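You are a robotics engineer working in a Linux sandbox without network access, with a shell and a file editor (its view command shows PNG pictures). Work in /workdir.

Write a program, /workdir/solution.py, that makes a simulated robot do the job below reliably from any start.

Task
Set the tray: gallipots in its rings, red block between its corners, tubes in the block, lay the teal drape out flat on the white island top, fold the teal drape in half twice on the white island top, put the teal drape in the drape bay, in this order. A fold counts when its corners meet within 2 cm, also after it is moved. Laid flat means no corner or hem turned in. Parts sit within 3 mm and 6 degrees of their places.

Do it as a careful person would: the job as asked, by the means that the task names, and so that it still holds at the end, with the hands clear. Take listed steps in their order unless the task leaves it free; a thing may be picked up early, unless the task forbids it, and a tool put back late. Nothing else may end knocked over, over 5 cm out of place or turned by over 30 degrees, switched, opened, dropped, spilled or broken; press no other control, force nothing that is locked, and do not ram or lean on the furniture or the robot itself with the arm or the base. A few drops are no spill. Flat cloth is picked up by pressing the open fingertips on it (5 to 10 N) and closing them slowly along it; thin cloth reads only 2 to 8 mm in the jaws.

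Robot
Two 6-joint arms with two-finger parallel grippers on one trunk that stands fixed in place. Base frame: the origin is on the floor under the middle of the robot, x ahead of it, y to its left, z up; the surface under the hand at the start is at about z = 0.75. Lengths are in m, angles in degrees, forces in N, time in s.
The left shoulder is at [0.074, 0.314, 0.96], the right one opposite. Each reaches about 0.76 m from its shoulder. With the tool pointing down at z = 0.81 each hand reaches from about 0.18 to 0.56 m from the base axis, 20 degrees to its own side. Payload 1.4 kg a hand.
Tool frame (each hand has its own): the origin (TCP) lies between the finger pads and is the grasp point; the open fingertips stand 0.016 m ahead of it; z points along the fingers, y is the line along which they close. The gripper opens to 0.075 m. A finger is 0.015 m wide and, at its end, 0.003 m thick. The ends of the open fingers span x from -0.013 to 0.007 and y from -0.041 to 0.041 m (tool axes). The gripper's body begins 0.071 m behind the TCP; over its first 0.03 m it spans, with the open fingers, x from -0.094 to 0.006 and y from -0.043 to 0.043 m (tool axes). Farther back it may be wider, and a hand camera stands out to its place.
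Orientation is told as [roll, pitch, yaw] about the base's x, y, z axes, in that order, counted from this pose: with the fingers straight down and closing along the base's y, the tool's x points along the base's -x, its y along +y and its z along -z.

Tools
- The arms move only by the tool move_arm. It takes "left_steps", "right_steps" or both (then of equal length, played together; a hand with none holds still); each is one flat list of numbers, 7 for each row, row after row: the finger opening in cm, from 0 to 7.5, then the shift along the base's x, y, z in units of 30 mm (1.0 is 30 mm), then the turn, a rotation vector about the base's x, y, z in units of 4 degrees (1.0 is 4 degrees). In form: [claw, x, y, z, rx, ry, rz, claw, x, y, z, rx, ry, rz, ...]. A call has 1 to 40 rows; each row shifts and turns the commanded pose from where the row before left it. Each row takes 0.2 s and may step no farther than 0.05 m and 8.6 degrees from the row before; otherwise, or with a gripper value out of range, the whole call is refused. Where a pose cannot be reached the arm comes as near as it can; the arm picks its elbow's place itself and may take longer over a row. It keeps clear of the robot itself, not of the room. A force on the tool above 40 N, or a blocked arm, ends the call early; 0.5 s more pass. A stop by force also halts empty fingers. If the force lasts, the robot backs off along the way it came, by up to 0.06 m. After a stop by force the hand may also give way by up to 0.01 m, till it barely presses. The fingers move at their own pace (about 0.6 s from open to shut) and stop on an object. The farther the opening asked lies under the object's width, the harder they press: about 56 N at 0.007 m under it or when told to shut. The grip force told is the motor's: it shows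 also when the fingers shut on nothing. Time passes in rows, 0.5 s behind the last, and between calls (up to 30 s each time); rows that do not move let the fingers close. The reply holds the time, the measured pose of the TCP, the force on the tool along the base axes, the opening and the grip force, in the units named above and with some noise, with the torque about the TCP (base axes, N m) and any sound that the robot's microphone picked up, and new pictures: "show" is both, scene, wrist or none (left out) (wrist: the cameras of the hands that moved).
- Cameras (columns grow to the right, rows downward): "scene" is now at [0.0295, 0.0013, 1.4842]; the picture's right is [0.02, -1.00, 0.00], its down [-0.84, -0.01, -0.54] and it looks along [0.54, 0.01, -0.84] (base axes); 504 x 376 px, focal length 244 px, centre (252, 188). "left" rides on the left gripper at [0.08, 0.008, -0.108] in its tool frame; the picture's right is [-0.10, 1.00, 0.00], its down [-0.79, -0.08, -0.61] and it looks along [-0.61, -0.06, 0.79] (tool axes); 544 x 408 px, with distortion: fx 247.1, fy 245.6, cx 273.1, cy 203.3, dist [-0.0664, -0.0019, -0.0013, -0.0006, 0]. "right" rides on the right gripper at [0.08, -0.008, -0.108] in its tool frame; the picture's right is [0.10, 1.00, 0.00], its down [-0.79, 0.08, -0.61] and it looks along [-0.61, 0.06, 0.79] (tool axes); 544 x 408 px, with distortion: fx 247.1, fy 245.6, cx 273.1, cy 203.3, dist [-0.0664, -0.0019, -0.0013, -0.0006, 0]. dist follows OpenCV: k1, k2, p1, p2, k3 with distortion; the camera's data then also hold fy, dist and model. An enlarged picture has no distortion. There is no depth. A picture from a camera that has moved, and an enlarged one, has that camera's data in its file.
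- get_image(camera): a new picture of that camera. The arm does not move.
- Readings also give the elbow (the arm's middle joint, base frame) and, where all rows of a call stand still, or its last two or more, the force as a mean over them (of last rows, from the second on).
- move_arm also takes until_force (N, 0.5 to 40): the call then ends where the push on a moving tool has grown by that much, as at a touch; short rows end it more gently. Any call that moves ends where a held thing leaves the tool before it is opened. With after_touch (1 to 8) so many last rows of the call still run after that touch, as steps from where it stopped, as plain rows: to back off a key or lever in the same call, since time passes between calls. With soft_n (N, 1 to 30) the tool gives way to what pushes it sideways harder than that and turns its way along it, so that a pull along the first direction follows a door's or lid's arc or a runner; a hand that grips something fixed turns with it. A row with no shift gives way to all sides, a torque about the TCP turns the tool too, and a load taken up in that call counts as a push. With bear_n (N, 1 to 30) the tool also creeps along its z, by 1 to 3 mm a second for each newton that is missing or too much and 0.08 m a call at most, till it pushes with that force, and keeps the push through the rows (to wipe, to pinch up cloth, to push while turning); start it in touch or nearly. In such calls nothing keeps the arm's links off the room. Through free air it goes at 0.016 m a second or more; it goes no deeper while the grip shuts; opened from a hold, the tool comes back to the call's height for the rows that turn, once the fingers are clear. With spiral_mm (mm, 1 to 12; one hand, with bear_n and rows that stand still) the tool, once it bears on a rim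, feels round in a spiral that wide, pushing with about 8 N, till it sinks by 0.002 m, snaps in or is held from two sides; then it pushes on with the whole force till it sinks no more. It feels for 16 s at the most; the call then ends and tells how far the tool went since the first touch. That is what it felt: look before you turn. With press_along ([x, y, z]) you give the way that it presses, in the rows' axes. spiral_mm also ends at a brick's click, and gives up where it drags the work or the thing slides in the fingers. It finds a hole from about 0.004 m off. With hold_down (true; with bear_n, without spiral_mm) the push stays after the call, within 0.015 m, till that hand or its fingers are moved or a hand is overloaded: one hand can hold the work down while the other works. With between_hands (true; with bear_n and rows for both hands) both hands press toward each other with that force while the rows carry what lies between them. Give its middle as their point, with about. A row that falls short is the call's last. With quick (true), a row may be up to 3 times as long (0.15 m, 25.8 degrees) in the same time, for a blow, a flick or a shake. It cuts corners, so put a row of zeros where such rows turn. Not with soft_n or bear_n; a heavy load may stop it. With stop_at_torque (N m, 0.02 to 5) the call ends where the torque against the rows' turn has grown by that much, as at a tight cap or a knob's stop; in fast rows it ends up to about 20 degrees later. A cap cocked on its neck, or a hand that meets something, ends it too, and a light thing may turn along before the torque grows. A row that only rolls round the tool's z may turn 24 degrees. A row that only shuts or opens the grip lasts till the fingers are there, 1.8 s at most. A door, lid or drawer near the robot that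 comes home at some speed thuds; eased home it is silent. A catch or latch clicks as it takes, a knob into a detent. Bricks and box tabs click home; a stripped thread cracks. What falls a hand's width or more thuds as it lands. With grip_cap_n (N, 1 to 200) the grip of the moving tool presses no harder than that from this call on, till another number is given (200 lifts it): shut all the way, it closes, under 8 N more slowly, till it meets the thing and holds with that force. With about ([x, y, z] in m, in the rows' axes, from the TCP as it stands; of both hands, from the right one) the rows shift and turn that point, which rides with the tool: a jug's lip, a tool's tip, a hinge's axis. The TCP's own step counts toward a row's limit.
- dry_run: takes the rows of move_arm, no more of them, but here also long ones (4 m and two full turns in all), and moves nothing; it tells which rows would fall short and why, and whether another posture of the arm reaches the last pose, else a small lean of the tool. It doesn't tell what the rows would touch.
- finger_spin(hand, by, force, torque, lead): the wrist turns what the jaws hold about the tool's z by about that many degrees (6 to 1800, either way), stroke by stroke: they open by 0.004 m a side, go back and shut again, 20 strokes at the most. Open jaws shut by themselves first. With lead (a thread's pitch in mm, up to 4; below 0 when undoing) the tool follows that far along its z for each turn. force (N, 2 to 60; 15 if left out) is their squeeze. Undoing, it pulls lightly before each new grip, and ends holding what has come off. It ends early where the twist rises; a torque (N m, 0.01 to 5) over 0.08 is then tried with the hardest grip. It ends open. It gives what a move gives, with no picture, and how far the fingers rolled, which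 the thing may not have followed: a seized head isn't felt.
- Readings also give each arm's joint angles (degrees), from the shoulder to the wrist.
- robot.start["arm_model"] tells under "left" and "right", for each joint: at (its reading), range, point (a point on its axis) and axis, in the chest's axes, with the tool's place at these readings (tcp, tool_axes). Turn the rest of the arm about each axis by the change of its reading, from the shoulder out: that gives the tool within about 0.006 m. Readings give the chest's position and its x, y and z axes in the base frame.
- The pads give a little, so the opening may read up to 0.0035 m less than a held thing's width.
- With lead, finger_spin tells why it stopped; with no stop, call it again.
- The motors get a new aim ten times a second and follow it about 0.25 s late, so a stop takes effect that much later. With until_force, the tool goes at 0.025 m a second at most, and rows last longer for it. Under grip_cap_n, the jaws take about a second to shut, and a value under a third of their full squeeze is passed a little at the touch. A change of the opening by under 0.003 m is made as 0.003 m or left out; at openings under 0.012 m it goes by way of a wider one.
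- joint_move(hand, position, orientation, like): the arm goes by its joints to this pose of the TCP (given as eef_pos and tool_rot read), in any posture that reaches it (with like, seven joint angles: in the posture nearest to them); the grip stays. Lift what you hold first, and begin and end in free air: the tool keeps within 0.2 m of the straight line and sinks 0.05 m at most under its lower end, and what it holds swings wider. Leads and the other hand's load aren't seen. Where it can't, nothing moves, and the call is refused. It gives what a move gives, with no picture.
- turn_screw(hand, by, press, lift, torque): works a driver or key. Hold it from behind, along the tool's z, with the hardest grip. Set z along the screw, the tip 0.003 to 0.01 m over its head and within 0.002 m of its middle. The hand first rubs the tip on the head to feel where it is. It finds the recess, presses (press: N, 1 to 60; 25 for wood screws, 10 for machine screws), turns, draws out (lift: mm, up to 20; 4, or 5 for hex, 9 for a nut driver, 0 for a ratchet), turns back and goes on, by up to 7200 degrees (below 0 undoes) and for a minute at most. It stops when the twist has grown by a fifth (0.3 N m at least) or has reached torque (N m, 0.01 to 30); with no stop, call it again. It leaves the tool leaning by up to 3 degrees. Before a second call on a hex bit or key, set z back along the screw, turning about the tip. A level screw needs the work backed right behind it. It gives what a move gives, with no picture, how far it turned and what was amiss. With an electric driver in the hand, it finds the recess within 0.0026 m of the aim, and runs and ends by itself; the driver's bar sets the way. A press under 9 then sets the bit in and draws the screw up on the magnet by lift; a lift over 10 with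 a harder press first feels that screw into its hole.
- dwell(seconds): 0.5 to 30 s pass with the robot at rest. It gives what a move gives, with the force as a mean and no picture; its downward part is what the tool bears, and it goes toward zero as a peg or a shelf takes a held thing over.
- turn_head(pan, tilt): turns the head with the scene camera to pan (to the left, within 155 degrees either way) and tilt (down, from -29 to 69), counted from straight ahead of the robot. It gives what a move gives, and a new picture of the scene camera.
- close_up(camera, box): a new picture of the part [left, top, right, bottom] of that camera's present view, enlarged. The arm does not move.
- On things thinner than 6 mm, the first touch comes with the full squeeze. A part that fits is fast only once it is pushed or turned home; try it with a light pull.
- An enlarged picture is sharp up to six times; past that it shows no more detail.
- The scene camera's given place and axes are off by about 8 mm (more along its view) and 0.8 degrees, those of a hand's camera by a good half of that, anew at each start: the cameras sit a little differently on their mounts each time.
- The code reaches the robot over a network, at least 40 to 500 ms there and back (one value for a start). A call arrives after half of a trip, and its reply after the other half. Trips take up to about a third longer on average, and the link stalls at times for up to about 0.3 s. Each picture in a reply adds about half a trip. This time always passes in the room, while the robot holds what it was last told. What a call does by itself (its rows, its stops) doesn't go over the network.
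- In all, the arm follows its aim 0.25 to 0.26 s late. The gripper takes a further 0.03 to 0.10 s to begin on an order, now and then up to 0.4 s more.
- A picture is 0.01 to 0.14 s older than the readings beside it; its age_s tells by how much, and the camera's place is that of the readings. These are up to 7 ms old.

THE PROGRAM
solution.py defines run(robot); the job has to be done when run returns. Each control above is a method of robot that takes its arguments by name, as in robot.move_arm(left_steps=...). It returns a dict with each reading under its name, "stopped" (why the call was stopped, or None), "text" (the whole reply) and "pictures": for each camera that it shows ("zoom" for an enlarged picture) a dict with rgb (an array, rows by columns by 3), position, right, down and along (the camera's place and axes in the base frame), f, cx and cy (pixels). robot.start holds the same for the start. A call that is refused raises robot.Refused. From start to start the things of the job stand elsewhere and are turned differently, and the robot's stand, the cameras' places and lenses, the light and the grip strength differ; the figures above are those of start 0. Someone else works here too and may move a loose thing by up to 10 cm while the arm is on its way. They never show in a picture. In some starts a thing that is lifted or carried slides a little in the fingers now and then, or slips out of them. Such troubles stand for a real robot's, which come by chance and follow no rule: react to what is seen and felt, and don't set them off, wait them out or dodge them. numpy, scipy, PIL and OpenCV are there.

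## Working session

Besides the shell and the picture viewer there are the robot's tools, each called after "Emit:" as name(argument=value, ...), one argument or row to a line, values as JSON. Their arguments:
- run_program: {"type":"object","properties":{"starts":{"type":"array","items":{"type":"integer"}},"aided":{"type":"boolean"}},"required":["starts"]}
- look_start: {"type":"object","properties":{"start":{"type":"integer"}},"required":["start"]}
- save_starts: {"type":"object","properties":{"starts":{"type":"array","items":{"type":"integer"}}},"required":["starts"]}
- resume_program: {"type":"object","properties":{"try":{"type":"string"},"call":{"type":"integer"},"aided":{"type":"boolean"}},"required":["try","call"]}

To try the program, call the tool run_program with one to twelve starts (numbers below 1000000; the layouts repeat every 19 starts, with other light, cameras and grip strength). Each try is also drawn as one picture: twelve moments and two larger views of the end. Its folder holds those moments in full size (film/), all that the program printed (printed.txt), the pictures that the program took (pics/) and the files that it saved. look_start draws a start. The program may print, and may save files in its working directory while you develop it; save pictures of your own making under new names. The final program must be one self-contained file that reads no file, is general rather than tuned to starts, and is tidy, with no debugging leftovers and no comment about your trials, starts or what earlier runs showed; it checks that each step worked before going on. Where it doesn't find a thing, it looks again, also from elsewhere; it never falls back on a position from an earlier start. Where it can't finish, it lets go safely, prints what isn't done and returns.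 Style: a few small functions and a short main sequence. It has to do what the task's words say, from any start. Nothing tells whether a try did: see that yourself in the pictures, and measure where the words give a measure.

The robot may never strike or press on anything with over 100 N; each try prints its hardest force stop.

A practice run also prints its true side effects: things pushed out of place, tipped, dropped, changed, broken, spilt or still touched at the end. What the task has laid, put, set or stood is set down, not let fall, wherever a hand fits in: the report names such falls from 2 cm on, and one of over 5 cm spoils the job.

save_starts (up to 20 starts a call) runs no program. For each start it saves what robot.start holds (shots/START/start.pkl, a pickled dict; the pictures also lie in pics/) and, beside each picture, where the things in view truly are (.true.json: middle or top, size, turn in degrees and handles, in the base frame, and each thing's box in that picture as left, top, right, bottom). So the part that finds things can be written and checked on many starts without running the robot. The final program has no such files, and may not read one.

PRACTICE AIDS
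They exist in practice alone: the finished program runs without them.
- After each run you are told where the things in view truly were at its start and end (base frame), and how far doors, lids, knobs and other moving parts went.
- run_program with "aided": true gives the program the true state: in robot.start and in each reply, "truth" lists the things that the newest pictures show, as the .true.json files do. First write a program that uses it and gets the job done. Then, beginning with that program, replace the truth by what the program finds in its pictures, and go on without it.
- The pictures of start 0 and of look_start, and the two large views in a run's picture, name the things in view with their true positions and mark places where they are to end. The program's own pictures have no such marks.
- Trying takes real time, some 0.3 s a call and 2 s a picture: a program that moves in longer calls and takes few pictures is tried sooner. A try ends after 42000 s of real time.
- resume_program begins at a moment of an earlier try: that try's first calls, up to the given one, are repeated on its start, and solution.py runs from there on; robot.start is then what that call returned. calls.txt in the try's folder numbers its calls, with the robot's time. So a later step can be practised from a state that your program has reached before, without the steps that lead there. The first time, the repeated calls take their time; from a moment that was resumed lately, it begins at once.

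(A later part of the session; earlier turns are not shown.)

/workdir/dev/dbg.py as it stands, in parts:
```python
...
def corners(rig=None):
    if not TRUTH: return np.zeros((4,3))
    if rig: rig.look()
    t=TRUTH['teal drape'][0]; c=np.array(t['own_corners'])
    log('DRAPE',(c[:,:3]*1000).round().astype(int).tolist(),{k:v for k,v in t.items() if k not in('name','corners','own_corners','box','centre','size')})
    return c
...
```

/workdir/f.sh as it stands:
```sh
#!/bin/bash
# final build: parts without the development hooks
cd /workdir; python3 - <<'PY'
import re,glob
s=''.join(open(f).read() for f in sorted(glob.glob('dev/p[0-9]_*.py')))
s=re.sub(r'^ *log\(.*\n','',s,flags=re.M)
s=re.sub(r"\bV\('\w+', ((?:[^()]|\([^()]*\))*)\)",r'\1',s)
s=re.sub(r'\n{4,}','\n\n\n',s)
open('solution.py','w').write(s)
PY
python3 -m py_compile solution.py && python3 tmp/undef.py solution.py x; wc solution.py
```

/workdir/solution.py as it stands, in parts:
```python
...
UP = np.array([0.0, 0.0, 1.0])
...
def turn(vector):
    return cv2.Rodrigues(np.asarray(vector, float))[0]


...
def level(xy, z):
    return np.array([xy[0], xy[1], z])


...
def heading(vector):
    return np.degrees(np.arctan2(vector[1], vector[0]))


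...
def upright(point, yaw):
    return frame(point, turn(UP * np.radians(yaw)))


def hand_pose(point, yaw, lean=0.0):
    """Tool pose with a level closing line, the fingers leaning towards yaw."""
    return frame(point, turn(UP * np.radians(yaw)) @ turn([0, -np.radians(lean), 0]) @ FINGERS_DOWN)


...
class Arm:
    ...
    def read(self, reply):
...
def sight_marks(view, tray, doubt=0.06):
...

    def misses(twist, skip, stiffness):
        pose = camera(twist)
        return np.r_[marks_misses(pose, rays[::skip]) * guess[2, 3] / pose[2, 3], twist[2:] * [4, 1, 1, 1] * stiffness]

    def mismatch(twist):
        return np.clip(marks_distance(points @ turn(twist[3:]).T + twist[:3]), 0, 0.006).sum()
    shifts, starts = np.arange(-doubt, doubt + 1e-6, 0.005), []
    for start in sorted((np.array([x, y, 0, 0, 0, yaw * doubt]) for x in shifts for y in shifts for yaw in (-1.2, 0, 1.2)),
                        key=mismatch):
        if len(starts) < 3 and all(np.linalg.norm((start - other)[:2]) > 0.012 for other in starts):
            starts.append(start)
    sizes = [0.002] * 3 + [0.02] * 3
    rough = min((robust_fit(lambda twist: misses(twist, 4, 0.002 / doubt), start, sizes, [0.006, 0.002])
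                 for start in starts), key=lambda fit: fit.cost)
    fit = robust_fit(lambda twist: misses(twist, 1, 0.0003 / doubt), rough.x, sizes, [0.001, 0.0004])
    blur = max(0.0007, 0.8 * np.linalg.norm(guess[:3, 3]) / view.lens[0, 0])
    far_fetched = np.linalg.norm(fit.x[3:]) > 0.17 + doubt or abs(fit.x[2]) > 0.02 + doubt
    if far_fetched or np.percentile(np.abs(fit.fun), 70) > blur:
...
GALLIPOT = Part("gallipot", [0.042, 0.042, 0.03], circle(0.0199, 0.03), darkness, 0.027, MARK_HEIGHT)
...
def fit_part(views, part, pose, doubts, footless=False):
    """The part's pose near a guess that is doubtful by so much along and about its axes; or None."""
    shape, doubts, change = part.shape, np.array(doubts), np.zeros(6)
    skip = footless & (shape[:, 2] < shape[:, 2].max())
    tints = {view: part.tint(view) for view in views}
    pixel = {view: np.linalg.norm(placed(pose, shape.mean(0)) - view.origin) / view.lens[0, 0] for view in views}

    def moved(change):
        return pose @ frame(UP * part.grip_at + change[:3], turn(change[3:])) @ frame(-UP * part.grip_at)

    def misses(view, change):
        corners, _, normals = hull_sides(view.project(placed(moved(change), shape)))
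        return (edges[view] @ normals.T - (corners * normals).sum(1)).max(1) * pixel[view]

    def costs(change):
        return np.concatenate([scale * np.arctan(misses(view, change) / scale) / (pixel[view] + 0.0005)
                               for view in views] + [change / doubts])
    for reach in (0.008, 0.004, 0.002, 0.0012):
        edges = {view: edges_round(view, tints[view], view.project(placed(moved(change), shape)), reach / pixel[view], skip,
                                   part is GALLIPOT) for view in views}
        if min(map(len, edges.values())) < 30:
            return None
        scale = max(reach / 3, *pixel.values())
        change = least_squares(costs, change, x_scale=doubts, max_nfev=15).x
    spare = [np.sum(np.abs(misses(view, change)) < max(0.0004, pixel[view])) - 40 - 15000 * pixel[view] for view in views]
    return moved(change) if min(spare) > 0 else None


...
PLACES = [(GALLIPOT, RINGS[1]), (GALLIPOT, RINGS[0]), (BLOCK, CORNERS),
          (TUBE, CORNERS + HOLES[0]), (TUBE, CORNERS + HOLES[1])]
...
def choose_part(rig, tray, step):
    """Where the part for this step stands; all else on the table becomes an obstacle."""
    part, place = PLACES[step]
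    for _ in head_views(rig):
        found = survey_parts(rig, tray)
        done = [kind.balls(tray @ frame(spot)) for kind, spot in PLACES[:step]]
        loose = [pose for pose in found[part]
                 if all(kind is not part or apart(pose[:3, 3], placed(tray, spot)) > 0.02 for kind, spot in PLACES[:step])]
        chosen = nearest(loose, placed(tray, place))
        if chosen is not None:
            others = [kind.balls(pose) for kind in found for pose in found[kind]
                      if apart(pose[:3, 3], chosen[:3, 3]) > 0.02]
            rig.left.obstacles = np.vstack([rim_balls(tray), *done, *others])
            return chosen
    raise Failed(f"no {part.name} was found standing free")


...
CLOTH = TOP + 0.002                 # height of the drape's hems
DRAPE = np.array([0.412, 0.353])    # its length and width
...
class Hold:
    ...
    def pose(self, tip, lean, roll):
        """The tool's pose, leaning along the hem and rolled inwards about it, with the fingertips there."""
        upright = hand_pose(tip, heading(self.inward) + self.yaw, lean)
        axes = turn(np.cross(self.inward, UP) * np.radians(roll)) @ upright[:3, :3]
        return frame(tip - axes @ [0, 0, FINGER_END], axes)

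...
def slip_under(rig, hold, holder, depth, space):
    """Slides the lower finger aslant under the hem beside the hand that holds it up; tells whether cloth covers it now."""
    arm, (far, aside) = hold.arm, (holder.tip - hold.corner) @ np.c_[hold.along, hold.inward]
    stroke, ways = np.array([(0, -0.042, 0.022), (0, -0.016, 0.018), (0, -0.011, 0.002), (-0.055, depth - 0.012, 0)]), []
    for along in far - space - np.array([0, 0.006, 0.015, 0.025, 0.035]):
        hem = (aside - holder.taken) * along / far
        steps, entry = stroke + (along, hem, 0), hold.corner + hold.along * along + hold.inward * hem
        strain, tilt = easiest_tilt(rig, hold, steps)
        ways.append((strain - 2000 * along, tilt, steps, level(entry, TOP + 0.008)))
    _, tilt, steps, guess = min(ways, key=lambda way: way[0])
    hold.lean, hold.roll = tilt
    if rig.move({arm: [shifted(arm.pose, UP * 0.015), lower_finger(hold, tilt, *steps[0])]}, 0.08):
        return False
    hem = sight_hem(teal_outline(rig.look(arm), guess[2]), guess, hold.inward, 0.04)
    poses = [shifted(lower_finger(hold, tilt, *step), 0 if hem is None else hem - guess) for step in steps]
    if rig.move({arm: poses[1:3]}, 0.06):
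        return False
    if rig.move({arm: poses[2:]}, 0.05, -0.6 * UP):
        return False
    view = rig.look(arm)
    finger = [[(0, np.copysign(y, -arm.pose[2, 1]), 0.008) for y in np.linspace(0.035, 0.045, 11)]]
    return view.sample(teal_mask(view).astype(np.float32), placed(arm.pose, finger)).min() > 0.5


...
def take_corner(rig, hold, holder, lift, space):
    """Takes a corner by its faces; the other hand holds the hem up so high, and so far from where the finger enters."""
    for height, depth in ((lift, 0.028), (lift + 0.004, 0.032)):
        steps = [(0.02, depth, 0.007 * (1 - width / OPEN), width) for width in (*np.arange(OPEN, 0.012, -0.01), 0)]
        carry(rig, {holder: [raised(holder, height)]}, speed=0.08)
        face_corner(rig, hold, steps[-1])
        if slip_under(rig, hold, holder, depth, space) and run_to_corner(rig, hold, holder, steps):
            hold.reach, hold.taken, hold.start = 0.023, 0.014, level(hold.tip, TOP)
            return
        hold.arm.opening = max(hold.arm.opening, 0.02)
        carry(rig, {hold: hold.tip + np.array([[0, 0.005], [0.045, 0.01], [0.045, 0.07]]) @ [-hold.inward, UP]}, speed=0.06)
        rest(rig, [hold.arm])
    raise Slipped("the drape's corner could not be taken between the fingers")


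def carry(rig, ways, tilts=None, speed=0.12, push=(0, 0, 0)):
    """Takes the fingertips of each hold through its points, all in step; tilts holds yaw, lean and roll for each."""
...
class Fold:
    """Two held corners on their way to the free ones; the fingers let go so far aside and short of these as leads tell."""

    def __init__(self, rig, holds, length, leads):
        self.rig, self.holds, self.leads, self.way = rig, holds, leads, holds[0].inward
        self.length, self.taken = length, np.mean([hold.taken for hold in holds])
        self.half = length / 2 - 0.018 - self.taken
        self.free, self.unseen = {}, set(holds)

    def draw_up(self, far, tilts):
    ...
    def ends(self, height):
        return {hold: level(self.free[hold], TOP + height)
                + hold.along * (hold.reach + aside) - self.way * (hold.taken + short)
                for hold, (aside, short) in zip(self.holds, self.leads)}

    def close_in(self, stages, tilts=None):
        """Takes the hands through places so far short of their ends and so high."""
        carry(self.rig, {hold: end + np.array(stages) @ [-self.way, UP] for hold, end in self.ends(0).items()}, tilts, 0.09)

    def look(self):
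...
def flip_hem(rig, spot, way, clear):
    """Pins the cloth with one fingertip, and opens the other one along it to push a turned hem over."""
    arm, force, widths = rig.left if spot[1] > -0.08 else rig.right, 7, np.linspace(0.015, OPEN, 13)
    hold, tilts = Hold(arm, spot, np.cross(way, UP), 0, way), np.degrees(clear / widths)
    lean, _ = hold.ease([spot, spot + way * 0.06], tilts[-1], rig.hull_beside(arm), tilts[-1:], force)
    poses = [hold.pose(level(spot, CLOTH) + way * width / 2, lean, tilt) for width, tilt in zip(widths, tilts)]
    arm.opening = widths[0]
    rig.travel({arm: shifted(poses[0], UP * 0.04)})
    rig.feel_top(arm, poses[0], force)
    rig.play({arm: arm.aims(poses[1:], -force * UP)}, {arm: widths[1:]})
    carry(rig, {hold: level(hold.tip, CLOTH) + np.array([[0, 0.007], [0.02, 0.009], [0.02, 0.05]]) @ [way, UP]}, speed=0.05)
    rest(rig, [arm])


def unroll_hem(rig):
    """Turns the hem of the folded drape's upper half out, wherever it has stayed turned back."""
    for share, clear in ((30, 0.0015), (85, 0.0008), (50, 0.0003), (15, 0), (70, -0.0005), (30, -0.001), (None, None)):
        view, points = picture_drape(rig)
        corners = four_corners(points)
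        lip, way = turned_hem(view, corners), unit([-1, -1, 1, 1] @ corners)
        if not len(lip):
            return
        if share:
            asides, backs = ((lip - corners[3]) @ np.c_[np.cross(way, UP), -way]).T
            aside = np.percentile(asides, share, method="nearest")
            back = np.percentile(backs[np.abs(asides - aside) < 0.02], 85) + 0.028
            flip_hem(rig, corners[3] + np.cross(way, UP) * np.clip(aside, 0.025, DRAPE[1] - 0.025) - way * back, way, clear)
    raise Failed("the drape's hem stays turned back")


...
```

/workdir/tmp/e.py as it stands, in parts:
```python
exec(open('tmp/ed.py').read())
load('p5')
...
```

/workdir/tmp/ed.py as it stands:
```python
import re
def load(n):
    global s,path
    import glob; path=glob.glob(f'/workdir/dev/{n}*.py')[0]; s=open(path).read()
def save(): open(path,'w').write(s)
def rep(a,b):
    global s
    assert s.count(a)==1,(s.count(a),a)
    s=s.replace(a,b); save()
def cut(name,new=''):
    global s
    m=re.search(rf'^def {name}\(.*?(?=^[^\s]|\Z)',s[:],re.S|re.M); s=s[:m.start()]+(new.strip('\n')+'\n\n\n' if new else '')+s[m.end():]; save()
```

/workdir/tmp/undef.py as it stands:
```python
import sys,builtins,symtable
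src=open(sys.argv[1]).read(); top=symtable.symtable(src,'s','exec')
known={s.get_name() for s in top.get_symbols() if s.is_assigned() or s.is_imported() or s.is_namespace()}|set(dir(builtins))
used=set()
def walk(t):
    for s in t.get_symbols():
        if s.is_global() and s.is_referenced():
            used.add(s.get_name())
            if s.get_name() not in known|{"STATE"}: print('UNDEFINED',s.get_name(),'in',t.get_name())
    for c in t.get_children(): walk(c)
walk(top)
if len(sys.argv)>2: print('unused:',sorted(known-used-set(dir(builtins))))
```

```bash
cd /workdir && python3 - <<'E'
exec(open('tmp/ed.py').read())
load('p2')
rep("""    for start in sorted((np.array([x, y, 0, 0, 0, yaw * doubt]) for x in shifts for y in shifts for yaw in (-1.2, 0, 1.2)),
                        key=mismatch):
""","""    twists = (np.array([x, y, 0, 0, 0, yaw * doubt]) for x in shifts for y in shifts for yaw in (-1.2, 0, 1.2))
    for start in sorted(twists, key=mismatch):
""")
load('p3')
rep("""shape)), reach / pixel[view], skip,
                                   part is GALLIPOT) for view in views}""","""shape)),
                                   reach / pixel[view], skip, part is GALLIPOT) for view in views}""")
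rep("""> 0.02 for kind, spot in PLACES[:step])]""","""> 0.02
                        for kind, spot in PLACES[:step])]""")
load('p5')
rep("Slides the lower finger aslant under the hem beside the hand that holds it up; tells whether cloth covers it now.","Slides the lower finger under the hem beside the hand that holds it up; tells whether cloth covers it now.")
rep("""        carry(rig, {hold: hold.tip + np.array([[0, 0.005], [0.045, 0.01], [0.045, 0.07]]) @ [-hold.inward, UP]}, speed=0.06)
""","""        way_out = np.array([[0, 0.005], [0.045, 0.01], [0.045, 0.07]]) @ [-hold.inward, UP]
        carry(rig, {hold: hold.tip + way_out}, speed=0.06)
""")
rep("Two held corners on their way to the free ones; the fingers let go so far aside and short of these as leads tell.","Two held corners on their way to the free ones; leads tell how far aside and short of these to let go.")
rep("""        carry(self.rig, {hold: end + np.array(stages) @ [-self.way, UP] for hold, end in self.ends(0).items()}, tilts, 0.09)
""","""        path = np.array(stages) @ [-self.way, UP]
        carry(self.rig, {hold: end + path for hold, end in self.ends(0).items()}, tilts, 0.09)
""")
rep("""    carry(rig, {hold: level(hold.tip, CLOTH) + np.array([[0, 0.007], [0.02, 0.009], [0.02, 0.05]]) @ [way, UP]}, speed=0.05)
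""","""    way_out = np.array([[0, 0.007], [0.02, 0.009], [0.02, 0.05]]) @ [way, UP]
    carry(rig, {hold: level(hold.tip, CLOTH) + way_out}, speed=0.05)
""")
rep("""            flip_hem(rig, corners[3] + np.cross(way, UP) * np.clip(aside, 0.025, DRAPE[1] - 0.025) - way * back, way, clear)
""","""            spot = corners[3] + np.cross(way, UP) * np.clip(aside, 0.025, DRAPE[1] - 0.025) - way * back
            flip_hem(rig, spot, way, clear)
""")
rep("""        upright = hand_pose(tip, heading(self.inward) + self.yaw, lean)
        axes = turn(np.cross(self.inward, UP) * np.radians(roll)) @ upright[:3, :3]""","""        unrolled = hand_pose(tip, heading(self.inward) + self.yaw, lean)
        axes = turn(np.cross(self.inward, UP) * np.radians(roll)) @ unrolled[:3, :3]""")
E
./f.sh; cp solution.py tmp/final_a.py
```

```text
unused: ['run']
 1923 11720 93803 solution.py
```

Emit:
run_program(
  starts=[181,182,183,184,185,186,187,188,189,190,191,192],
)

```text
start 181: the program ran to its end; ended at 811 s after 446 calls; force stops 0; side effects: none; picture: runs/153_start181/film.png
truly, at the start (base frame, m): steel gallipot middle [0.323, 0.312, 0.765], turned 144.0 degrees; steel gallipot middle [0.421, 0.3, 0.765], turned -82.0 degrees; red tube block middle [0.497, 0.337, 0.764], turned -100.0 degrees; flushing tube middle [0.571, 0.342, 0.794], turned -99.0 degrees; flushing tube middle [0.615, 0.335, 0.794], turned -99.0 degrees; teal drape middle [0.485, -0.261, 0.756], its own corners [[0.338, -0.164, 0.751], [0.444, -0.501, 0.751], [0.605, -0.347, 0.751], [0.507, -0.026, 0.751]], 47% lying open; white island top top [0.525, -0.215, 0.75], turned -90.0 degrees; drape bay top [0.536, 0.13, 0.754], turned -90.0 degrees; transfer tray middle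 [0.478, 0.13, 0.76], turned -90.0 degrees; island labels drawer middle [0.41, 0.065, 0.617], slid to 0.0 (shut 0.0, open 0.361); white tube stand middle [0.593, 0.339, 0.763], turned -99.0 degrees
truly, at the end (base frame, m): steel gallipot middle [0.351, 0.148, 0.769], turned 138.0 degrees; steel gallipot middle [0.35, 0.219, 0.769], turned -63.0 degrees; red tube block middle [0.351, 0.055, 0.768], turned -89.0 degrees; flushing tube middle [0.351, 0.04, 0.799], turned -149.0 degrees; flushing tube middle [0.35, 0.072, 0.799], turned -154.0 degrees; teal drape middle [0.521, 0.121, 0.761], its own corners [[0.593, 0.016, 0.758], [0.585, 0.004, 0.773], [0.574, 0.005, 0.771], [0.59, 0.022, 0.755]], 26% lying open; white island top top [0.525, -0.215, 0.75], turned -90.0 degrees; drape bay top [0.536, 0.13, 0.754], turned -90.0 degrees; island denuding drawer middle [0.41, -0.545, 0.617], slid to 0.0 (shut 0.0, open 0.361)
truly, parts that move: island labels drawer slides from 0 (shut) to 361 (open) mm: 0 at the start, 0 to 0 on the way, 0 at the end; island denuding drawer slides from 0 (shut) to 361 (open) mm: 0 at the start, 0 to 0 on the way, 0 at the end; island tissue drawer slides from 0 (shut) to 361 (open) mm: 0 at the start, 0 to 0 on the way, 0 at the end; island blocks drawer slides from 0 (shut) to 361 (open) mm: 0 at the start, 0 to 0 on the way, 0 at the end; island third cable flap turns from 0 (shut) to 95 (open) degrees: -0 at the start, -0 to -0 on the way, -0 at the end; island fourth cable flap turns from 0 (shut) to 95 (open) degrees: -0 at the start, -0 to -0 on the way, -0 at the end

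start 182: the program ran to its end; ended at 684 s after 390 calls; force stops 0; side effects: none; picture: runs/153_start182/film.png
truly, at the start (base frame, m): steel gallipot middle [0.26, 0.421, 0.765], turned 161.0 degrees; steel gallipot middle [0.35, 0.411, 0.765], turned -94.0 degrees; red tube block middle [0.465, 0.419, 0.764], turned 109.0 degrees; flushing tube middle [0.581, 0.422, 0.794], turned -111.0 degrees; flushing tube middle [0.623, 0.407, 0.794], turned -111.0 degrees; teal drape middle [0.469, -0.171, 0.756], its own corners [[0.376, -0.021, 0.751], [0.332, -0.371, 0.751], [0.543, -0.3, 0.751], [0.587, 0.035, 0.751]], 47% lying open; white island top top [0.475, -0.115, 0.75], turned -90.0 degrees; drape bay top [0.486, 0.23, 0.754], turned -90.0 degrees; transfer tray middle [0.428, 0.23, 0.76], turned -90.0 degrees; island labels drawer middle [0.36, 0.165, 0.617], slid to 0.0 (shut 0.0, open 0.361); white tube stand middle [0.602, 0.414, 0.763], turned -111.0 degrees
truly, at the end (base frame, m): steel gallipot middle [0.299, 0.318, 0.769], turned 133.0 degrees; steel gallipot middle [0.299, 0.247, 0.769], turned -112.0 degrees; red tube block middle [0.3, 0.156, 0.768], turned 90.0 degrees; flushing tube middle [0.3, 0.14, 0.799], turned -171.0 degrees; flushing tube middle [0.3, 0.172, 0.799], turned -169.0 degrees; teal drape middle [0.489, 0.225, 0.759], its own corners [[0.578, 0.128, 0.757], [0.574, 0.119, 0.756], [0.565, 0.122, 0.762], [0.573, 0.129, 0.755]], 26% lying open; white island top top [0.475, -0.115, 0.75], turned -90.0 degrees; drape bay top [0.486, 0.23, 0.754], turned -90.0 degrees; yellow carry incubator lid middle [0.329, -0.855, 0.913], turned to -0.0 degrees (shut 0.0, open 95.0); yellow carry incubator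 middle [0.34, -0.855, 0.838], turned 90.0 degrees; island denuding drawer middle [0.36, -0.445, 0.617], slid to 0.0 (shut 0.0, open 0.361); yellow carry incubator power switch middle [0.472, -0.793, 0.807], turned to -11.0 degrees (shut -11.0, open 11.0); yellow carry incubator latch middle [0.447, -0.855, 0.933], turned to 0.0 degrees (shut 0.0, open 90.0); transfer tray middle [0.428, 0.23, 0.76], turned -90.0 degrees
truly, parts that move: island labels drawer slides from 0 (shut) to 361 (open) mm: 0 at the start, 0 to 0 on the way, 0 at the end; island denuding drawer slides from 0 (shut) to 361 (open) mm: 0 at the start, 0 to 0 on the way, 0 at the end; yellow carry incubator lid turns from 0 (shut) to 95 (open) degrees: -0 at the start, -0 to -0 on the way, -0 at the end; yellow carry incubator latch turns from 0 (shut) to 90 (open) degrees: 0 at the start, 0 to 0 on the way, 0 at the end; island tissue drawer slides from 0 (shut) to 361 (open) mm: 0 at the start, 0 to 0 on the way, 0 at the end; island fourth cable flap turns from 0 (shut) to 95 (open) degrees: -0 at the start, -0 to -0 on the way, -0 at the end; island blocks drawer slides from 0 (shut) to 361 (open) mm: 0 at the start, 0 to 0 on the way, 0 at the end; island third cable flap turns from 0 (shut) to 95 (open) degrees: -0 at the start, -0 to -0 on the way, -0 at the end

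start 183: the program ran to its end; ended at 730 s after 424 calls; force stops 0; side effects: none; picture: runs/153_start183/film.png
truly, at the start (base frame, m): steel gallipot middle [0.283, 0.428, 0.765], turned 62.0 degrees; steel gallipot middle [0.395, 0.436, 0.765], turned -93.0 degrees; red tube block middle [0.462, 0.448, 0.764], turned -90.0 degrees; flushing tube middle [0.583, 0.406, 0.794], turned -89.0 degrees; flushing tube middle [0.627, 0.407, 0.794], turned -89.0 degrees; teal drape middle [0.436, -0.18, 0.756], its own corners [[0.328, -0.041, 0.751], [0.319, -0.394, 0.751], [0.522, -0.301, 0.751], [0.532, 0.036, 0.751]], 48% lying open; white island top top [0.475, -0.115, 0.75], turned -90.0 degrees; drape bay top [0.486, 0.23, 0.754], turned -90.0 degrees; transfer tray middle [0.428, 0.23, 0.76], turned -90.0 degrees; island labels drawer middle [0.36, 0.165, 0.617], slid to 0.0 (shut 0.0, open 0.361); white tube stand middle [0.605, 0.406, 0.763], turned -89.0 degrees
truly, at the end (base frame, m): steel gallipot middle [0.3, 0.249, 0.769], turned -5.0 degrees; steel gallipot middle [0.299, 0.318, 0.769], turned -114.0 degrees; red tube block middle [0.3, 0.155, 0.768], turned -91.0 degrees; flushing tube middle [0.3, 0.139, 0.799], turned -149.0 degrees; flushing tube middle [0.3, 0.171, 0.799], turned -147.0 degrees; teal drape middle [0.483, 0.222, 0.76], its own corners [[0.566, 0.119, 0.757], [0.568, 0.115, 0.758], [0.555, 0.118, 0.76], [0.559, 0.12, 0.755]], 25% lying open; white island top top [0.475, -0.115, 0.75], turned -90.0 degrees; drape bay top [0.486, 0.23, 0.754], turned -90.0 degrees; yellow carry incubator lid middle [0.329, -0.855, 0.913], turned to -0.0 degrees (shut 0.0, open 95.0); island denuding drawer middle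 [0.36, -0.445, 0.617], slid to 0.0 (shut 0.0, open 0.361); yellow carry incubator middle [0.34, -0.855, 0.838], turned 90.0 degrees; transfer tray middle [0.428, 0.23, 0.76], turned -90.0 degrees; yellow carry incubator power switch middle [0.472, -0.793, 0.807], turned to -11.0 degrees (shut -11.0, open 11.0); yellow carry incubator latch middle [0.447, -0.855, 0.933], turned to 0.0 degrees (shut 0.0, open 90.0)
truly, parts that move: island labels drawer slides from 0 (shut) to 361 (open) mm: 0 at the start, 0 to 0 on the way, 0 at the end; island denuding drawer slides from 0 (shut) to 361 (open) mm: 0 at the start, 0 to 0 on the way, 0 at the end; yellow carry incubator lid turns from 0 (shut) to 95 (open) degrees: -0 at the start, -0 to -0 on the way, -0 at the end; yellow carry incubator latch turns from 0 (shut) to 90 (open) degrees: 0 at the start, 0 to 0 on the way, 0 at the end; island tissue drawer slides from 0 (shut) to 361 (open) mm: 0 at the start, 0 to 0 on the way, 0 at the end; island fourth cable flap turns from 0 (shut) to 95 (open) degrees: -0 at the start, -0 to -0 on the way, -0 at the end; island blocks drawer slides from 0 (shut) to 361 (open) mm: 0 at the start, 0 to 0 on the way, 0 at the end; island third cable flap turns from 0 (shut) to 95 (open) degrees: -0 at the start, -0 to -0 on the way, -0 at the end

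start 184: the program ran to its end; ended at 634 s after 413 calls; force stops 0; side effects: none; picture: runs/153_start184/film.png
truly, at the start (base frame, m): steel gallipot middle [0.247, 0.454, 0.765], turned 100.0 degrees; steel gallipot middle [0.361, 0.408, 0.765], turned -108.0 degrees; red tube block middle [0.432, 0.428, 0.764], turned -86.0 degrees; flushing tube middle [0.516, 0.416, 0.794], turned -62.0 degrees; flushing tube middle [0.555, 0.437, 0.794], turned -62.0 degrees; teal drape middle [0.36, -0.146, 0.756], its own corners [[0.237, -0.018, 0.751], [0.267, -0.37, 0.751], [0.458, -0.257, 0.751], [0.432, 0.08, 0.751]], 47% lying open; white island top top [0.475, -0.115, 0.75], turned -90.0 degrees; drape bay top [0.486, 0.23, 0.754], turned -90.0 degrees; transfer tray middle [0.428, 0.23, 0.76], turned -90.0 degrees; island labels drawer middle [0.36, 0.165, 0.617], slid to 0.0 (shut 0.0, open 0.361); white tube stand middle [0.535, 0.427, 0.763], turned -62.0 degrees
truly, at the end (base frame, m): steel gallipot middle [0.3, 0.249, 0.769], turned 62.0 degrees; steel gallipot middle [0.3, 0.318, 0.769], turned -135.0 degrees; red tube block middle [0.3, 0.156, 0.768], turned -91.0 degrees; flushing tube middle [0.297, 0.138, 0.799], turned -124.0 degrees; flushing tube middle [0.3, 0.172, 0.799], turned -126.0 degrees; teal drape middle [0.491, 0.23, 0.759], its own corners [[0.579, 0.132, 0.757], [0.58, 0.131, 0.758], [0.569, 0.129, 0.76], [0.576, 0.132, 0.755]], 26% lying open; white island top top [0.475, -0.115, 0.75], turned -90.0 degrees; drape bay top [0.486, 0.23, 0.754], turned -90.0 degrees; yellow carry incubator lid middle [0.329, -0.855, 0.913], turned to -0.0 degrees (shut 0.0, open 95.0); island denuding drawer middle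 [0.36, -0.445, 0.617], slid to 0.0 (shut 0.0, open 0.361); yellow carry incubator middle [0.34, -0.855, 0.838], turned 90.0 degrees; yellow carry incubator power switch middle [0.472, -0.793, 0.807], turned to -11.0 degrees (shut -11.0, open 11.0); white tube stand middle [0.533, 0.426, 0.763], turned -62.0 degrees; yellow carry incubator latch middle [0.447, -0.855, 0.933], turned to 0.0 degrees (shut 0.0, open 90.0); transfer tray middle [0.428, 0.23, 0.76], turned -90.0 degrees
truly, parts that move: island labels drawer slides from 0 (shut) to 361 (open) mm: 0 at the start, 0 to 0 on the way, 0 at the end; island denuding drawer slides from 0 (shut) to 361 (open) mm: 0 at the start, 0 to 0 on the way, 0 at the end; yellow carry incubator lid turns from 0 (shut) to 95 (open) degrees: -0 at the start, -0 to -0 on the way, -0 at the end; yellow carry incubator latch turns from 0 (shut) to 90 (open) degrees: 0 at the start, 0 to 0 on the way, 0 at the end; island tissue drawer slides from 0 (shut) to 361 (open) mm: 0 at the start, 0 to 0 on the way, 0 at the end; island blocks drawer slides from 0 (shut) to 361 (open) mm: 0 at the start, 0 to 0 on the way, 0 at the end; island fourth cable flap turns from 0 (shut) to 95 (open) degrees: -0 at the start, -0 to -0 on the way, -0 at the end; island third cable flap turns from 0 (shut) to 95 (open) degrees: -0 at the start, -0 to -0 on the way, -0 at the end

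start 185: the program ran to its end; ended at 665 s after 416 calls; force stops 0; side effects: none; picture: runs/153_start185/film.png
truly, at the start (base frame, m): steel gallipot middle [0.297, 0.261, 0.765], turned -72.0 degrees; steel gallipot middle [0.381, 0.255, 0.765], turned 105.0 degrees; red tube block middle [0.491, 0.275, 0.764], turned -83.0 degrees; flushing tube middle [0.564, 0.294, 0.794], turned -93.0 degrees; flushing tube middle [0.608, 0.292, 0.794], turned -93.0 degrees; teal drape middle [0.379, -0.332, 0.756], its own corners [[0.26, -0.202, 0.751], [0.279, -0.554, 0.751], [0.473, -0.445, 0.751], [0.458, -0.109, 0.751]], 47% lying open; white island top top [0.475, -0.265, 0.75], turned -90.0 degrees; drape bay top [0.486, 0.08, 0.754], turned -90.0 degrees; transfer tray middle [0.428, 0.08, 0.76], turned -90.0 degrees; island labels drawer middle [0.36, 0.015, 0.617], slid to 0.0 (shut 0.0, open 0.361); white tube stand middle [0.586, 0.293, 0.763], turned -93.0 degrees
truly, at the end (base frame, m): steel gallipot middle [0.3, 0.168, 0.77], turned -72.0 degrees; steel gallipot middle [0.3, 0.098, 0.769], turned 90.0 degrees; red tube block middle [0.3, 0.005, 0.768], turned -91.0 degrees; flushing tube middle [0.3, -0.01, 0.799], turned -147.0 degrees; flushing tube middle [0.3, 0.022, 0.799], turned -145.0 degrees; teal drape middle [0.486, 0.072, 0.76], its own corners [[0.562, -0.035, 0.756], [0.567, -0.036, 0.758], [0.554, -0.037, 0.76], [0.563, -0.029, 0.755]], 25% lying open; white island top top [0.475, -0.265, 0.75], turned -90.0 degrees; drape bay top [0.486, 0.08, 0.754], turned -90.0 degrees; island denuding drawer middle [0.36, -0.595, 0.617], slid to 0.0 (shut 0.0, open 0.361)
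truly, parts that move: island labels drawer slides from 0 (shut) to 361 (open) mm: 0 at the start, 0 to 0 on the way, 0 at the end; island denuding drawer slides from 0 (shut) to 361 (open) mm: 0 at the start, 0 to 0 on the way, 0 at the end; island tissue drawer slides from 0 (shut) to 361 (open) mm: 0 at the start, 0 to 0 on the way, 0 at the end; island blocks drawer slides from 0 (shut) to 361 (open) mm: 0 at the start, 0 to 0 on the way, 0 at the end; island fourth cable flap turns from 0 (shut) to 95 (open) degrees: -0 at the start, -0 to -0 on the way, -0 at the end; island third cable flap turns from 0 (shut) to 95 (open) degrees: -0 at the start, -0 to -0 on the way, -0 at the end

start 186: the program ran to its end; ended at 761 s after 491 calls; force stops 0; side effects: none; picture: runs/153_start186/film.png
truly, at the start (base frame, m): steel gallipot middle [0.284, 0.257, 0.765], turned -91.0 degrees; steel gallipot middle [0.36, 0.287, 0.765], turned 32.0 degrees; red tube block middle [0.437, 0.266, 0.764], turned -104.0 degrees; flushing tube middle [0.498, 0.283, 0.794], turned -99.0 degrees; flushing tube middle [0.542, 0.276, 0.794], turned -99.0 degrees; teal drape middle [0.414, -0.339, 0.756], its own corners [[0.265, -0.245, 0.751], [0.379, -0.579, 0.751], [0.537, -0.422, 0.751], [0.43, -0.102, 0.751]], 48% lying open; white island top top [0.475, -0.265, 0.75], turned -90.0 degrees; drape bay top [0.486, 0.08, 0.754], turned -90.0 degrees; transfer tray middle [0.428, 0.08, 0.76], turned -90.0 degrees; white tube stand middle [0.52, 0.279, 0.763], turned -99.0 degrees; island labels drawer middle [0.36, 0.015, 0.617], slid to 0.0 (shut 0.0, open 0.361)
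truly, at the end (base frame, m): steel gallipot middle [0.3, 0.099, 0.769], turned -79.0 degrees; steel gallipot middle [0.3, 0.168, 0.769], turned 37.0 degrees; red tube block middle [0.3, 0.004, 0.768], turned -91.0 degrees; flushing tube middle [0.297, -0.014, 0.799], turned -148.0 degrees; flushing tube middle [0.3, 0.02, 0.799], turned -149.0 degrees; teal drape middle [0.478, 0.074, 0.76], its own corners [[0.551, -0.03, 0.757], [0.56, -0.038, 0.755], [0.551, -0.03, 0.765], [0.547, -0.029, 0.755]], 26% lying open; white island top top [0.475, -0.265, 0.75], turned -90.0 degrees; drape bay top [0.486, 0.08, 0.754], turned -90.0 degrees; island denuding drawer middle [0.36, -0.595, 0.617], slid to 0.0 (shut 0.0, open 0.361)
truly, parts that move: island labels drawer slides from 0 (shut) to 361 (open) mm: 0 at the start, 0 to 0 on the way, 0 at the end; island denuding drawer slides from 0 (shut) to 361 (open) mm: 0 at the start, 0 to 0 on the way, 0 at the end; island blocks drawer slides from 0 (shut) to 361 (open) mm: 0 at the start, 0 to 0 on the way, 0 at the end; island third cable flap turns from 0 (shut) to 95 (open) degrees: -0 at the start, -0 to -0 on the way, -0 at the end; island fourth cable flap turns from 0 (shut) to 95 (open) degrees: -0 at the start, -0 to -0 on the way, -0 at the end

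start 187: the program ran to its end; ended at 648 s after 422 calls; force stops 0; side effects: none; picture: runs/153_start187/film.png
truly, at the start (base frame, m): steel gallipot middle [0.262, 0.363, 0.765], turned -61.0 degrees; steel gallipot middle [0.371, 0.385, 0.765], turned -90.0 degrees; red tube block middle [0.444, 0.384, 0.764], turned -98.0 degrees; flushing tube middle [0.533, 0.353, 0.794], turned -83.0 degrees; flushing tube middle [0.577, 0.358, 0.794], turned -83.0 degrees; teal drape middle [0.407, -0.274, 0.756], its own corners [[0.333, -0.114, 0.751], [0.246, -0.456, 0.751], [0.464, -0.411, 0.751], [0.549, -0.084, 0.751]], 48% lying open; drape bay top [0.486, 0.18, 0.754], turned -90.0 degrees; transfer tray middle [0.428, 0.18, 0.76], turned -90.0 degrees; island labels drawer middle [0.36, 0.115, 0.617], slid to 0.0 (shut 0.0, open 0.361); white tube stand middle [0.555, 0.356, 0.763], turned -83.0 degrees
truly, at the end (base frame, m): steel gallipot middle [0.299, 0.198, 0.769], turned -77.0 degrees; steel gallipot middle [0.299, 0.268, 0.769], turned -104.0 degrees; red tube block middle [0.3, 0.104, 0.768], turned -91.0 degrees; flushing tube middle [0.3, 0.089, 0.799], turned -142.0 degrees; flushing tube middle [0.3, 0.121, 0.799], turned -141.0 degrees; teal drape middle [0.482, 0.177, 0.761], its own corners [[0.555, 0.071, 0.757], [0.572, 0.069, 0.755], [0.552, 0.069, 0.76], [0.551, 0.077, 0.755]], 26% lying open; white island top top [0.475, -0.165, 0.75], turned -90.0 degrees; drape bay top [0.486, 0.18, 0.754], turned -90.0 degrees; island denuding drawer middle [0.36, -0.495, 0.617], slid to 0.0 (shut 0.0, open 0.361); yellow carry incubator lid middle [0.329, -0.905, 0.913], turned to -0.0 degrees (shut 0.0, open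 95.0); yellow carry incubator middle [0.34, -0.905, 0.838], turned 90.0 degrees; yellow carry incubator power switch middle [0.472, -0.843, 0.807], turned to -11.0 degrees (shut -11.0, open 11.0)
truly, parts that move: island labels drawer slides from 0 (shut) to 361 (open) mm: 0 at the start, 0 to 0 on the way, 0 at the end; island denuding drawer slides from 0 (shut) to 361 (open) mm: 0 at the start, 0 to 0 on the way, 0 at the end; yellow carry incubator lid turns from 0 (shut) to 95 (open) degrees: -0 at the start, -0 to -0 on the way, -0 at the end; island tissue drawer slides from 0 (shut) to 361 (open) mm: 0 at the start, 0 to 0 on the way, 0 at the end; island fourth cable flap turns from 0 (shut) to 95 (open) degrees: -0 at the start, -0 to -0 on the way, -0 at the end; island blocks drawer slides from 0 (shut) to 361 (open) mm: 0 at the start, 0 to 0 on the way, 0 at the end; island third cable flap turns from 0 (shut) to 95 (open) degrees: -0 at the start, -0 to -0 on the way, -0 at the end; yellow carry incubator power switch turns from -11 (shut) to 11 (open) degrees: -11 at the start, -11 to -11 on the way, -11 at the end

start 188: the program ran to its end; ended at 616 s after 408 calls; force stops 0; side effects: none; picture: runs/153_start188/film.png
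truly, at the start (base frame, m): steel gallipot middle [0.27, 0.384, 0.765], turned -102.0 degrees; steel gallipot middle [0.338, 0.396, 0.765], turned 77.0 degrees; red tube block middle [0.433, 0.363, 0.764], turned -89.0 degrees; flushing tube middle [0.504, 0.361, 0.794], turned -74.0 degrees; flushing tube middle [0.546, 0.373, 0.794], turned -74.0 degrees; teal drape middle [0.376, -0.252, 0.756], its own corners [[0.3, -0.092, 0.751], [0.216, -0.435, 0.751], [0.434, -0.387, 0.751], [0.516, -0.061, 0.751]], 48% lying open; white island top top [0.475, -0.165, 0.75], turned -90.0 degrees; drape bay top [0.486, 0.18, 0.754], turned -90.0 degrees; transfer tray middle [0.428, 0.18, 0.76], turned -90.0 degrees; island labels drawer middle [0.36, 0.115, 0.617], slid to 0.0 (shut 0.0, open 0.361); white tube stand middle [0.525, 0.367, 0.763], turned -74.0 degrees
truly, at the end (base frame, m): steel gallipot middle [0.299, 0.198, 0.769], turned -125.0 degrees; steel gallipot middle [0.299, 0.268, 0.769], turned 58.0 degrees; red tube block middle [0.3, 0.104, 0.768], turned -91.0 degrees; flushing tube middle [0.3, 0.089, 0.799], turned -130.0 degrees; flushing tube middle [0.3, 0.12, 0.799], turned -133.0 degrees; teal drape middle [0.485, 0.178, 0.76], its own corners [[0.563, 0.067, 0.757], [0.571, 0.079, 0.757], [0.552, 0.075, 0.762], [0.563, 0.071, 0.755]], 25% lying open; white island top top [0.475, -0.165, 0.75], turned -90.0 degrees; drape bay top [0.486, 0.18, 0.754], turned -90.0 degrees; island denuding drawer middle [0.36, -0.495, 0.617], slid to 0.0 (shut 0.0, open 0.361); yellow carry incubator lid middle [0.329, -0.905, 0.913], turned to -0.0 degrees (shut 0.0, open 95.0); white tube stand middle [0.522, 0.367, 0.763], turned -74.0 degrees; yellow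 carry incubator middle [0.34, -0.905, 0.838], turned 90.0 degrees
truly, parts that move: island labels drawer slides from 0 (shut) to 361 (open) mm: 0 at the start, 0 to 0 on the way, 0 at the end; island denuding drawer slides from 0 (shut) to 361 (open) mm: 0 at the start, 0 to 0 on the way, 0 at the end; yellow carry incubator lid turns from 0 (shut) to 95 (open) degrees: -0 at the start, -0 to -0 on the way, -0 at the end; island tissue drawer slides from 0 (shut) to 361 (open) mm: 0 at the start, 0 to 0 on the way, 0 at the end; island blocks drawer slides from 0 (shut) to 361 (open) mm: 0 at the start, 0 to 0 on the way, 0 at the end; island fourth cable flap turns from 0 (shut) to 95 (open) degrees: -0 at the start, -0 to -0 on the way, -0 at the end; island third cable flap turns from 0 (shut) to 95 (open) degrees: -0 at the start, -0 to -0 on the way, -0 at the end

start 189: the program ran to its end; ended at 726 s after 466 calls; force stops 0; side effects: none; picture: runs/153_start189/film.png
truly, at the start (base frame, m): steel gallipot middle [0.264, 0.394, 0.765], turned 2.0 degrees; steel gallipot middle [0.339, 0.383, 0.765], turned -96.0 degrees; red tube block middle [0.463, 0.364, 0.764], turned -113.0 degrees; flushing tube middle [0.559, 0.379, 0.794], turned -73.0 degrees; flushing tube middle [0.601, 0.392, 0.794], turned -73.0 degrees; teal drape middle [0.411, -0.253, 0.756], its own corners [[0.267, -0.152, 0.751], [0.363, -0.491, 0.751], [0.529, -0.342, 0.751], [0.439, -0.018, 0.751]], 48% lying open; white island top top [0.475, -0.165, 0.75], turned -90.0 degrees; drape bay top [0.486, 0.18, 0.754], turned -90.0 degrees; transfer tray middle [0.428, 0.18, 0.76], turned -90.0 degrees; island labels drawer middle [0.36, 0.115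, 0.617], slid to 0.0 (shut 0.0, open 0.361)
truly, at the end (base frame, m): steel gallipot middle [0.299, 0.268, 0.769], turned -17.0 degrees; steel gallipot middle [0.299, 0.198, 0.769], turned -112.0 degrees; red tube block middle [0.299, 0.106, 0.768], turned -90.0 degrees; flushing tube middle [0.3, 0.09, 0.799], turned -129.0 degrees; flushing tube middle [0.299, 0.122, 0.799], turned -132.0 degrees; teal drape middle [0.485, 0.176, 0.759], its own corners [[0.564, 0.064, 0.757], [0.568, 0.073, 0.758], [0.554, 0.074, 0.761], [0.56, 0.068, 0.755]], 25% lying open; white island top top [0.475, -0.165, 0.75], turned -90.0 degrees; drape bay top [0.486, 0.18, 0.754], turned -90.0 degrees; island denuding drawer middle [0.36, -0.495, 0.617], slid to 0.0 (shut 0.0, open 0.361); yellow carry incubator lid middle [0.329, -0.905, 0.913], turned to -0.0 degrees (shut 0.0, open 95.0); yellow carry incubator middle [0.34, -0.905, 0.838], turned 90.0 degrees
truly, parts that move: island labels drawer slides from 0 (shut) to 361 (open) mm: 0 at the start, 0 to 0 on the way, 0 at the end; island denuding drawer slides from 0 (shut) to 361 (open) mm: 0 at the start, 0 to 0 on the way, 0 at the end; yellow carry incubator lid turns from 0 (shut) to 95 (open) degrees: -0 at the start, -0 to -0 on the way, -0 at the end; island tissue drawer slides from 0 (shut) to 361 (open) mm: 0 at the start, 0 to 0 on the way, 0 at the end; island blocks drawer slides from 0 (shut) to 361 (open) mm: 0 at the start, 0 to 0 on the way, 0 at the end; island fourth cable flap turns from 0 (shut) to 95 (open) degrees: -0 at the start, -0 to -0 on the way, -0 at the end; island third cable flap turns from 0 (shut) to 95 (open) degrees: -0 at the start, -0 to -0 on the way, -0 at the end

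start 190: the program ran to its end; ended at 682 s after 430 calls; force stops 0; side effects: none; picture: runs/153_start190/film.png
truly, at the start (base frame, m): steel gallipot middle [0.287, 0.375, 0.765], turned -32.0 degrees; steel gallipot middle [0.36, 0.375, 0.765], turned -90.0 degrees; red tube block middle [0.425, 0.362, 0.764], turned -100.0 degrees; flushing tube middle [0.519, 0.37, 0.794], turned -107.0 degrees; flushing tube middle [0.561, 0.357, 0.794], turned -107.0 degrees; teal drape middle [0.434, -0.245, 0.756], its own corners [[0.354, -0.088, 0.751], [0.28, -0.433, 0.751], [0.496, -0.38, 0.751], [0.569, -0.05, 0.751]], 48% lying open; white island top top [0.475, -0.165, 0.75], turned -90.0 degrees; drape bay top [0.486, 0.18, 0.754], turned -90.0 degrees; transfer tray middle [0.428, 0.18, 0.76], turned -90.0 degrees; island labels drawer middle [0.36, 0.115, 0.617], slid to 0.0 (shut 0.0, open 0.361); white tube stand middle [0.54, 0.363, 0.763], turned -107.0 degrees
truly, at the end (base frame, m): steel gallipot middle [0.3, 0.199, 0.769], turned -50.0 degrees; steel gallipot middle [0.3, 0.268, 0.77], turned -105.0 degrees; red tube block middle [0.301, 0.105, 0.768], turned -90.0 degrees; flushing tube middle [0.299, 0.087, 0.799], turned -169.0 degrees; flushing tube middle [0.301, 0.121, 0.799], turned -163.0 degrees; teal drape middle [0.48, 0.178, 0.76], its own corners [[0.559, 0.075, 0.757], [0.563, 0.072, 0.758], [0.551, 0.07, 0.76], [0.557, 0.077, 0.755]], 25% lying open; white island top top [0.475, -0.165, 0.75], turned -90.0 degrees; drape bay top [0.486, 0.18, 0.754], turned -90.0 degrees; island denuding drawer middle [0.36, -0.495, 0.617], slid to 0.0 (shut 0.0, open 0.361); yellow carry incubator lid middle [0.329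, -0.905, 0.913], turned to -0.0 degrees (shut 0.0, open 95.0); yellow carry incubator middle [0.34, -0.905, 0.838], turned 90.0 degrees; white tube stand middle [0.537, 0.363, 0.763], turned -107.0 degrees; yellow carry incubator power switch middle [0.472, -0.843, 0.807], turned to -11.0 degrees (shut -11.0, open 11.0)
truly, parts that move: island labels drawer slides from 0 (shut) to 361 (open) mm: 0 at the start, 0 to 0 on the way, 0 at the end; island denuding drawer slides from 0 (shut) to 361 (open) mm: 0 at the start, 0 to 0 on the way, 0 at the end; yellow carry incubator lid turns from 0 (shut) to 95 (open) degrees: -0 at the start, -0 to -0 on the way, -0 at the end; island tissue drawer slides from 0 (shut) to 361 (open) mm: 0 at the start, 0 to 0 on the way, 0 at the end; island fourth cable flap turns from 0 (shut) to 95 (open) degrees: -0 at the start, -0 to -0 on the way, -0 at the end; island blocks drawer slides from 0 (shut) to 361 (open) mm: 0 at the start, 0 to 0 on the way, 0 at the end; yellow carry incubator power switch turns from -11 (shut) to 11 (open) degrees: -11 at the start, -11 to -11 on the way, -11 at the end; island third cable flap turns from 0 (shut) to 95 (open) degrees: -0 at the start, -0 to -0 on the way, -0 at the end

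start 191: the program ran to its end; ended at 145 s after 102 calls; force stops 0; side effects: none; picture: runs/153_start191/film.png
truly, at the start (base frame, m): steel gallipot middle [0.282, 0.377, 0.765], turned 84.0 degrees; steel gallipot middle [0.344, 0.351, 0.765], turned -84.0 degrees; red tube block middle [0.429, 0.376, 0.764], turned -93.0 degrees; flushing tube middle [0.496, 0.386, 0.794], turned -88.0 degrees; flushing tube middle [0.54, 0.387, 0.794], turned -88.0 degrees; teal drape middle [0.413, -0.225, 0.756], its own corners [[0.325, -0.072, 0.751], [0.269, -0.42, 0.751], [0.482, -0.356, 0.751], [0.538, -0.023, 0.752]], 47% lying open; white island top top [0.475, -0.165, 0.75], turned -90.0 degrees; drape bay top [0.486, 0.18, 0.754], turned -90.0 degrees; white tube stand middle [0.518, 0.387, 0.763], turned -88.0 degrees; transfer tray middle [0.428, 0.18, 0.76], turned -90.0 degrees; island labels drawer middle [0.36, 0.115, 0.617], slid to 0.0 (shut 0.0, open 0.361)
truly, at the end (base frame, m): steel gallipot middle [0.3, 0.267, 0.769], turned 66.0 degrees; steel gallipot middle [0.299, 0.199, 0.769], turned -118.0 degrees; red tube block middle [0.38, 0.351, 0.764], turned -98.0 degrees; flushing tube middle [0.496, 0.386, 0.794], turned -88.0 degrees; flushing tube middle [0.54, 0.387, 0.794], turned -88.0 degrees; teal drape middle [0.413, -0.225, 0.756], its own corners [[0.325, -0.072, 0.751], [0.269, -0.42, 0.751], [0.482, -0.356, 0.751], [0.538, -0.023, 0.752]], 47% lying open; white island top top [0.475, -0.165, 0.75], turned -90.0 degrees; drape bay top [0.486, 0.18, 0.754], turned -90.0 degrees; island denuding drawer middle [0.36, -0.495, 0.617], slid to 0.0 (shut 0.0, open 0.361); yellow carry incubator lid middle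 [0.329, -0.905, 0.913], turned to -0.0 degrees (shut 0.0, open 95.0); white tube stand middle [0.518, 0.387, 0.763], turned -88.0 degrees; yellow carry incubator middle [0.34, -0.905, 0.838], turned 90.0 degrees
truly, parts that move: island labels drawer slides from 0 (shut) to 361 (open) mm: 0 at the start, 0 to 0 on the way, 0 at the end; island denuding drawer slides from 0 (shut) to 361 (open) mm: 0 at the start, 0 to 0 on the way, 0 at the end; yellow carry incubator lid turns from 0 (shut) to 95 (open) degrees: -0 at the start, -0 to -0 on the way, -0 at the end; island tissue drawer slides from 0 (shut) to 361 (open) mm: 0 at the start, 0 to 0 on the way, 0 at the end
Stopped because a place is out of the left arm's reach. Not done: set the tray, lay the drape out flat, fold the drape in half, turn it for the second fold, fold it in half again, put the drape in its bay.

start 192: the program ran to its end; ended at 708 s after 436 calls; force stops 0; side effects: none; picture: runs/153_start192/film.png
truly, at the start (base frame, m): steel gallipot middle [0.286, 0.352, 0.765], turned -104.0 degrees; steel gallipot middle [0.37, 0.327, 0.765], turned -84.0 degrees; red tube block middle [0.484, 0.326, 0.764], turned -111.0 degrees; flushing tube middle [0.573, 0.314, 0.794], turned -62.0 degrees; flushing tube middle [0.612, 0.335, 0.794], turned -62.0 degrees; teal drape middle [0.353, -0.274, 0.756], its own corners [[0.236, -0.142, 0.751], [0.249, -0.494, 0.751], [0.446, -0.39, 0.751], [0.435, -0.053, 0.751]], 48% lying open; white island top top [0.475, -0.215, 0.75], turned -90.0 degrees; drape bay top [0.486, 0.13, 0.754], turned -90.0 degrees; transfer tray middle [0.428, 0.13, 0.76], turned -90.0 degrees; island labels drawer middle [0.36,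 0.065, 0.617], slid to 0.0 (shut 0.0, open 0.361)
truly, at the end (base frame, m): steel gallipot middle [0.299, 0.218, 0.769], turned -116.0 degrees; steel gallipot middle [0.299, 0.149, 0.769], turned -89.0 degrees; red tube block middle [0.301, 0.056, 0.768], turned -90.0 degrees; flushing tube middle [0.301, 0.04, 0.799], turned -109.0 degrees; flushing tube middle [0.301, 0.072, 0.799], turned -116.0 degrees; teal drape middle [0.482, 0.123, 0.759], its own corners [[0.562, 0.017, 0.757], [0.565, 0.015, 0.758], [0.554, 0.016, 0.76], [0.56, 0.024, 0.755]], 25% lying open; white island top top [0.475, -0.215, 0.75], turned -90.0 degrees; drape bay top [0.486, 0.13, 0.754], turned -90.0 degrees; island denuding drawer middle [0.36, -0.545, 0.617], slid to 0.0 (shut 0.0, open 0.361)
truly, parts that move: island labels drawer slides from 0 (shut) to 361 (open) mm: 0 at the start, 0 to 0 on the way, 0 at the end; island denuding drawer slides from 0 (shut) to 361 (open) mm: 0 at the start, 0 to 0 on the way, 0 at the end; island tissue drawer slides from 0 (shut) to 361 (open) mm: 0 at the start, 0 to 0 on the way, 0 at the end; yellow carry incubator lid turns from 0 (shut) to 95 (open) degrees: -0 at the start, -0 to -0 on the way, -0 at the end; island blocks drawer slides from 0 (shut) to 361 (open) mm: 0 at the start, 0 to 0 on the way, 0 at the end; island fourth cable flap turns from 0 (shut) to 95 (open) degrees: -0 at the start, -0 to -0 on the way, -0 at the end; island third cable flap turns from 0 (shut) to 95 (open) degrees: -0 at the start, -0 to -0 on the way, -0 at the end
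```

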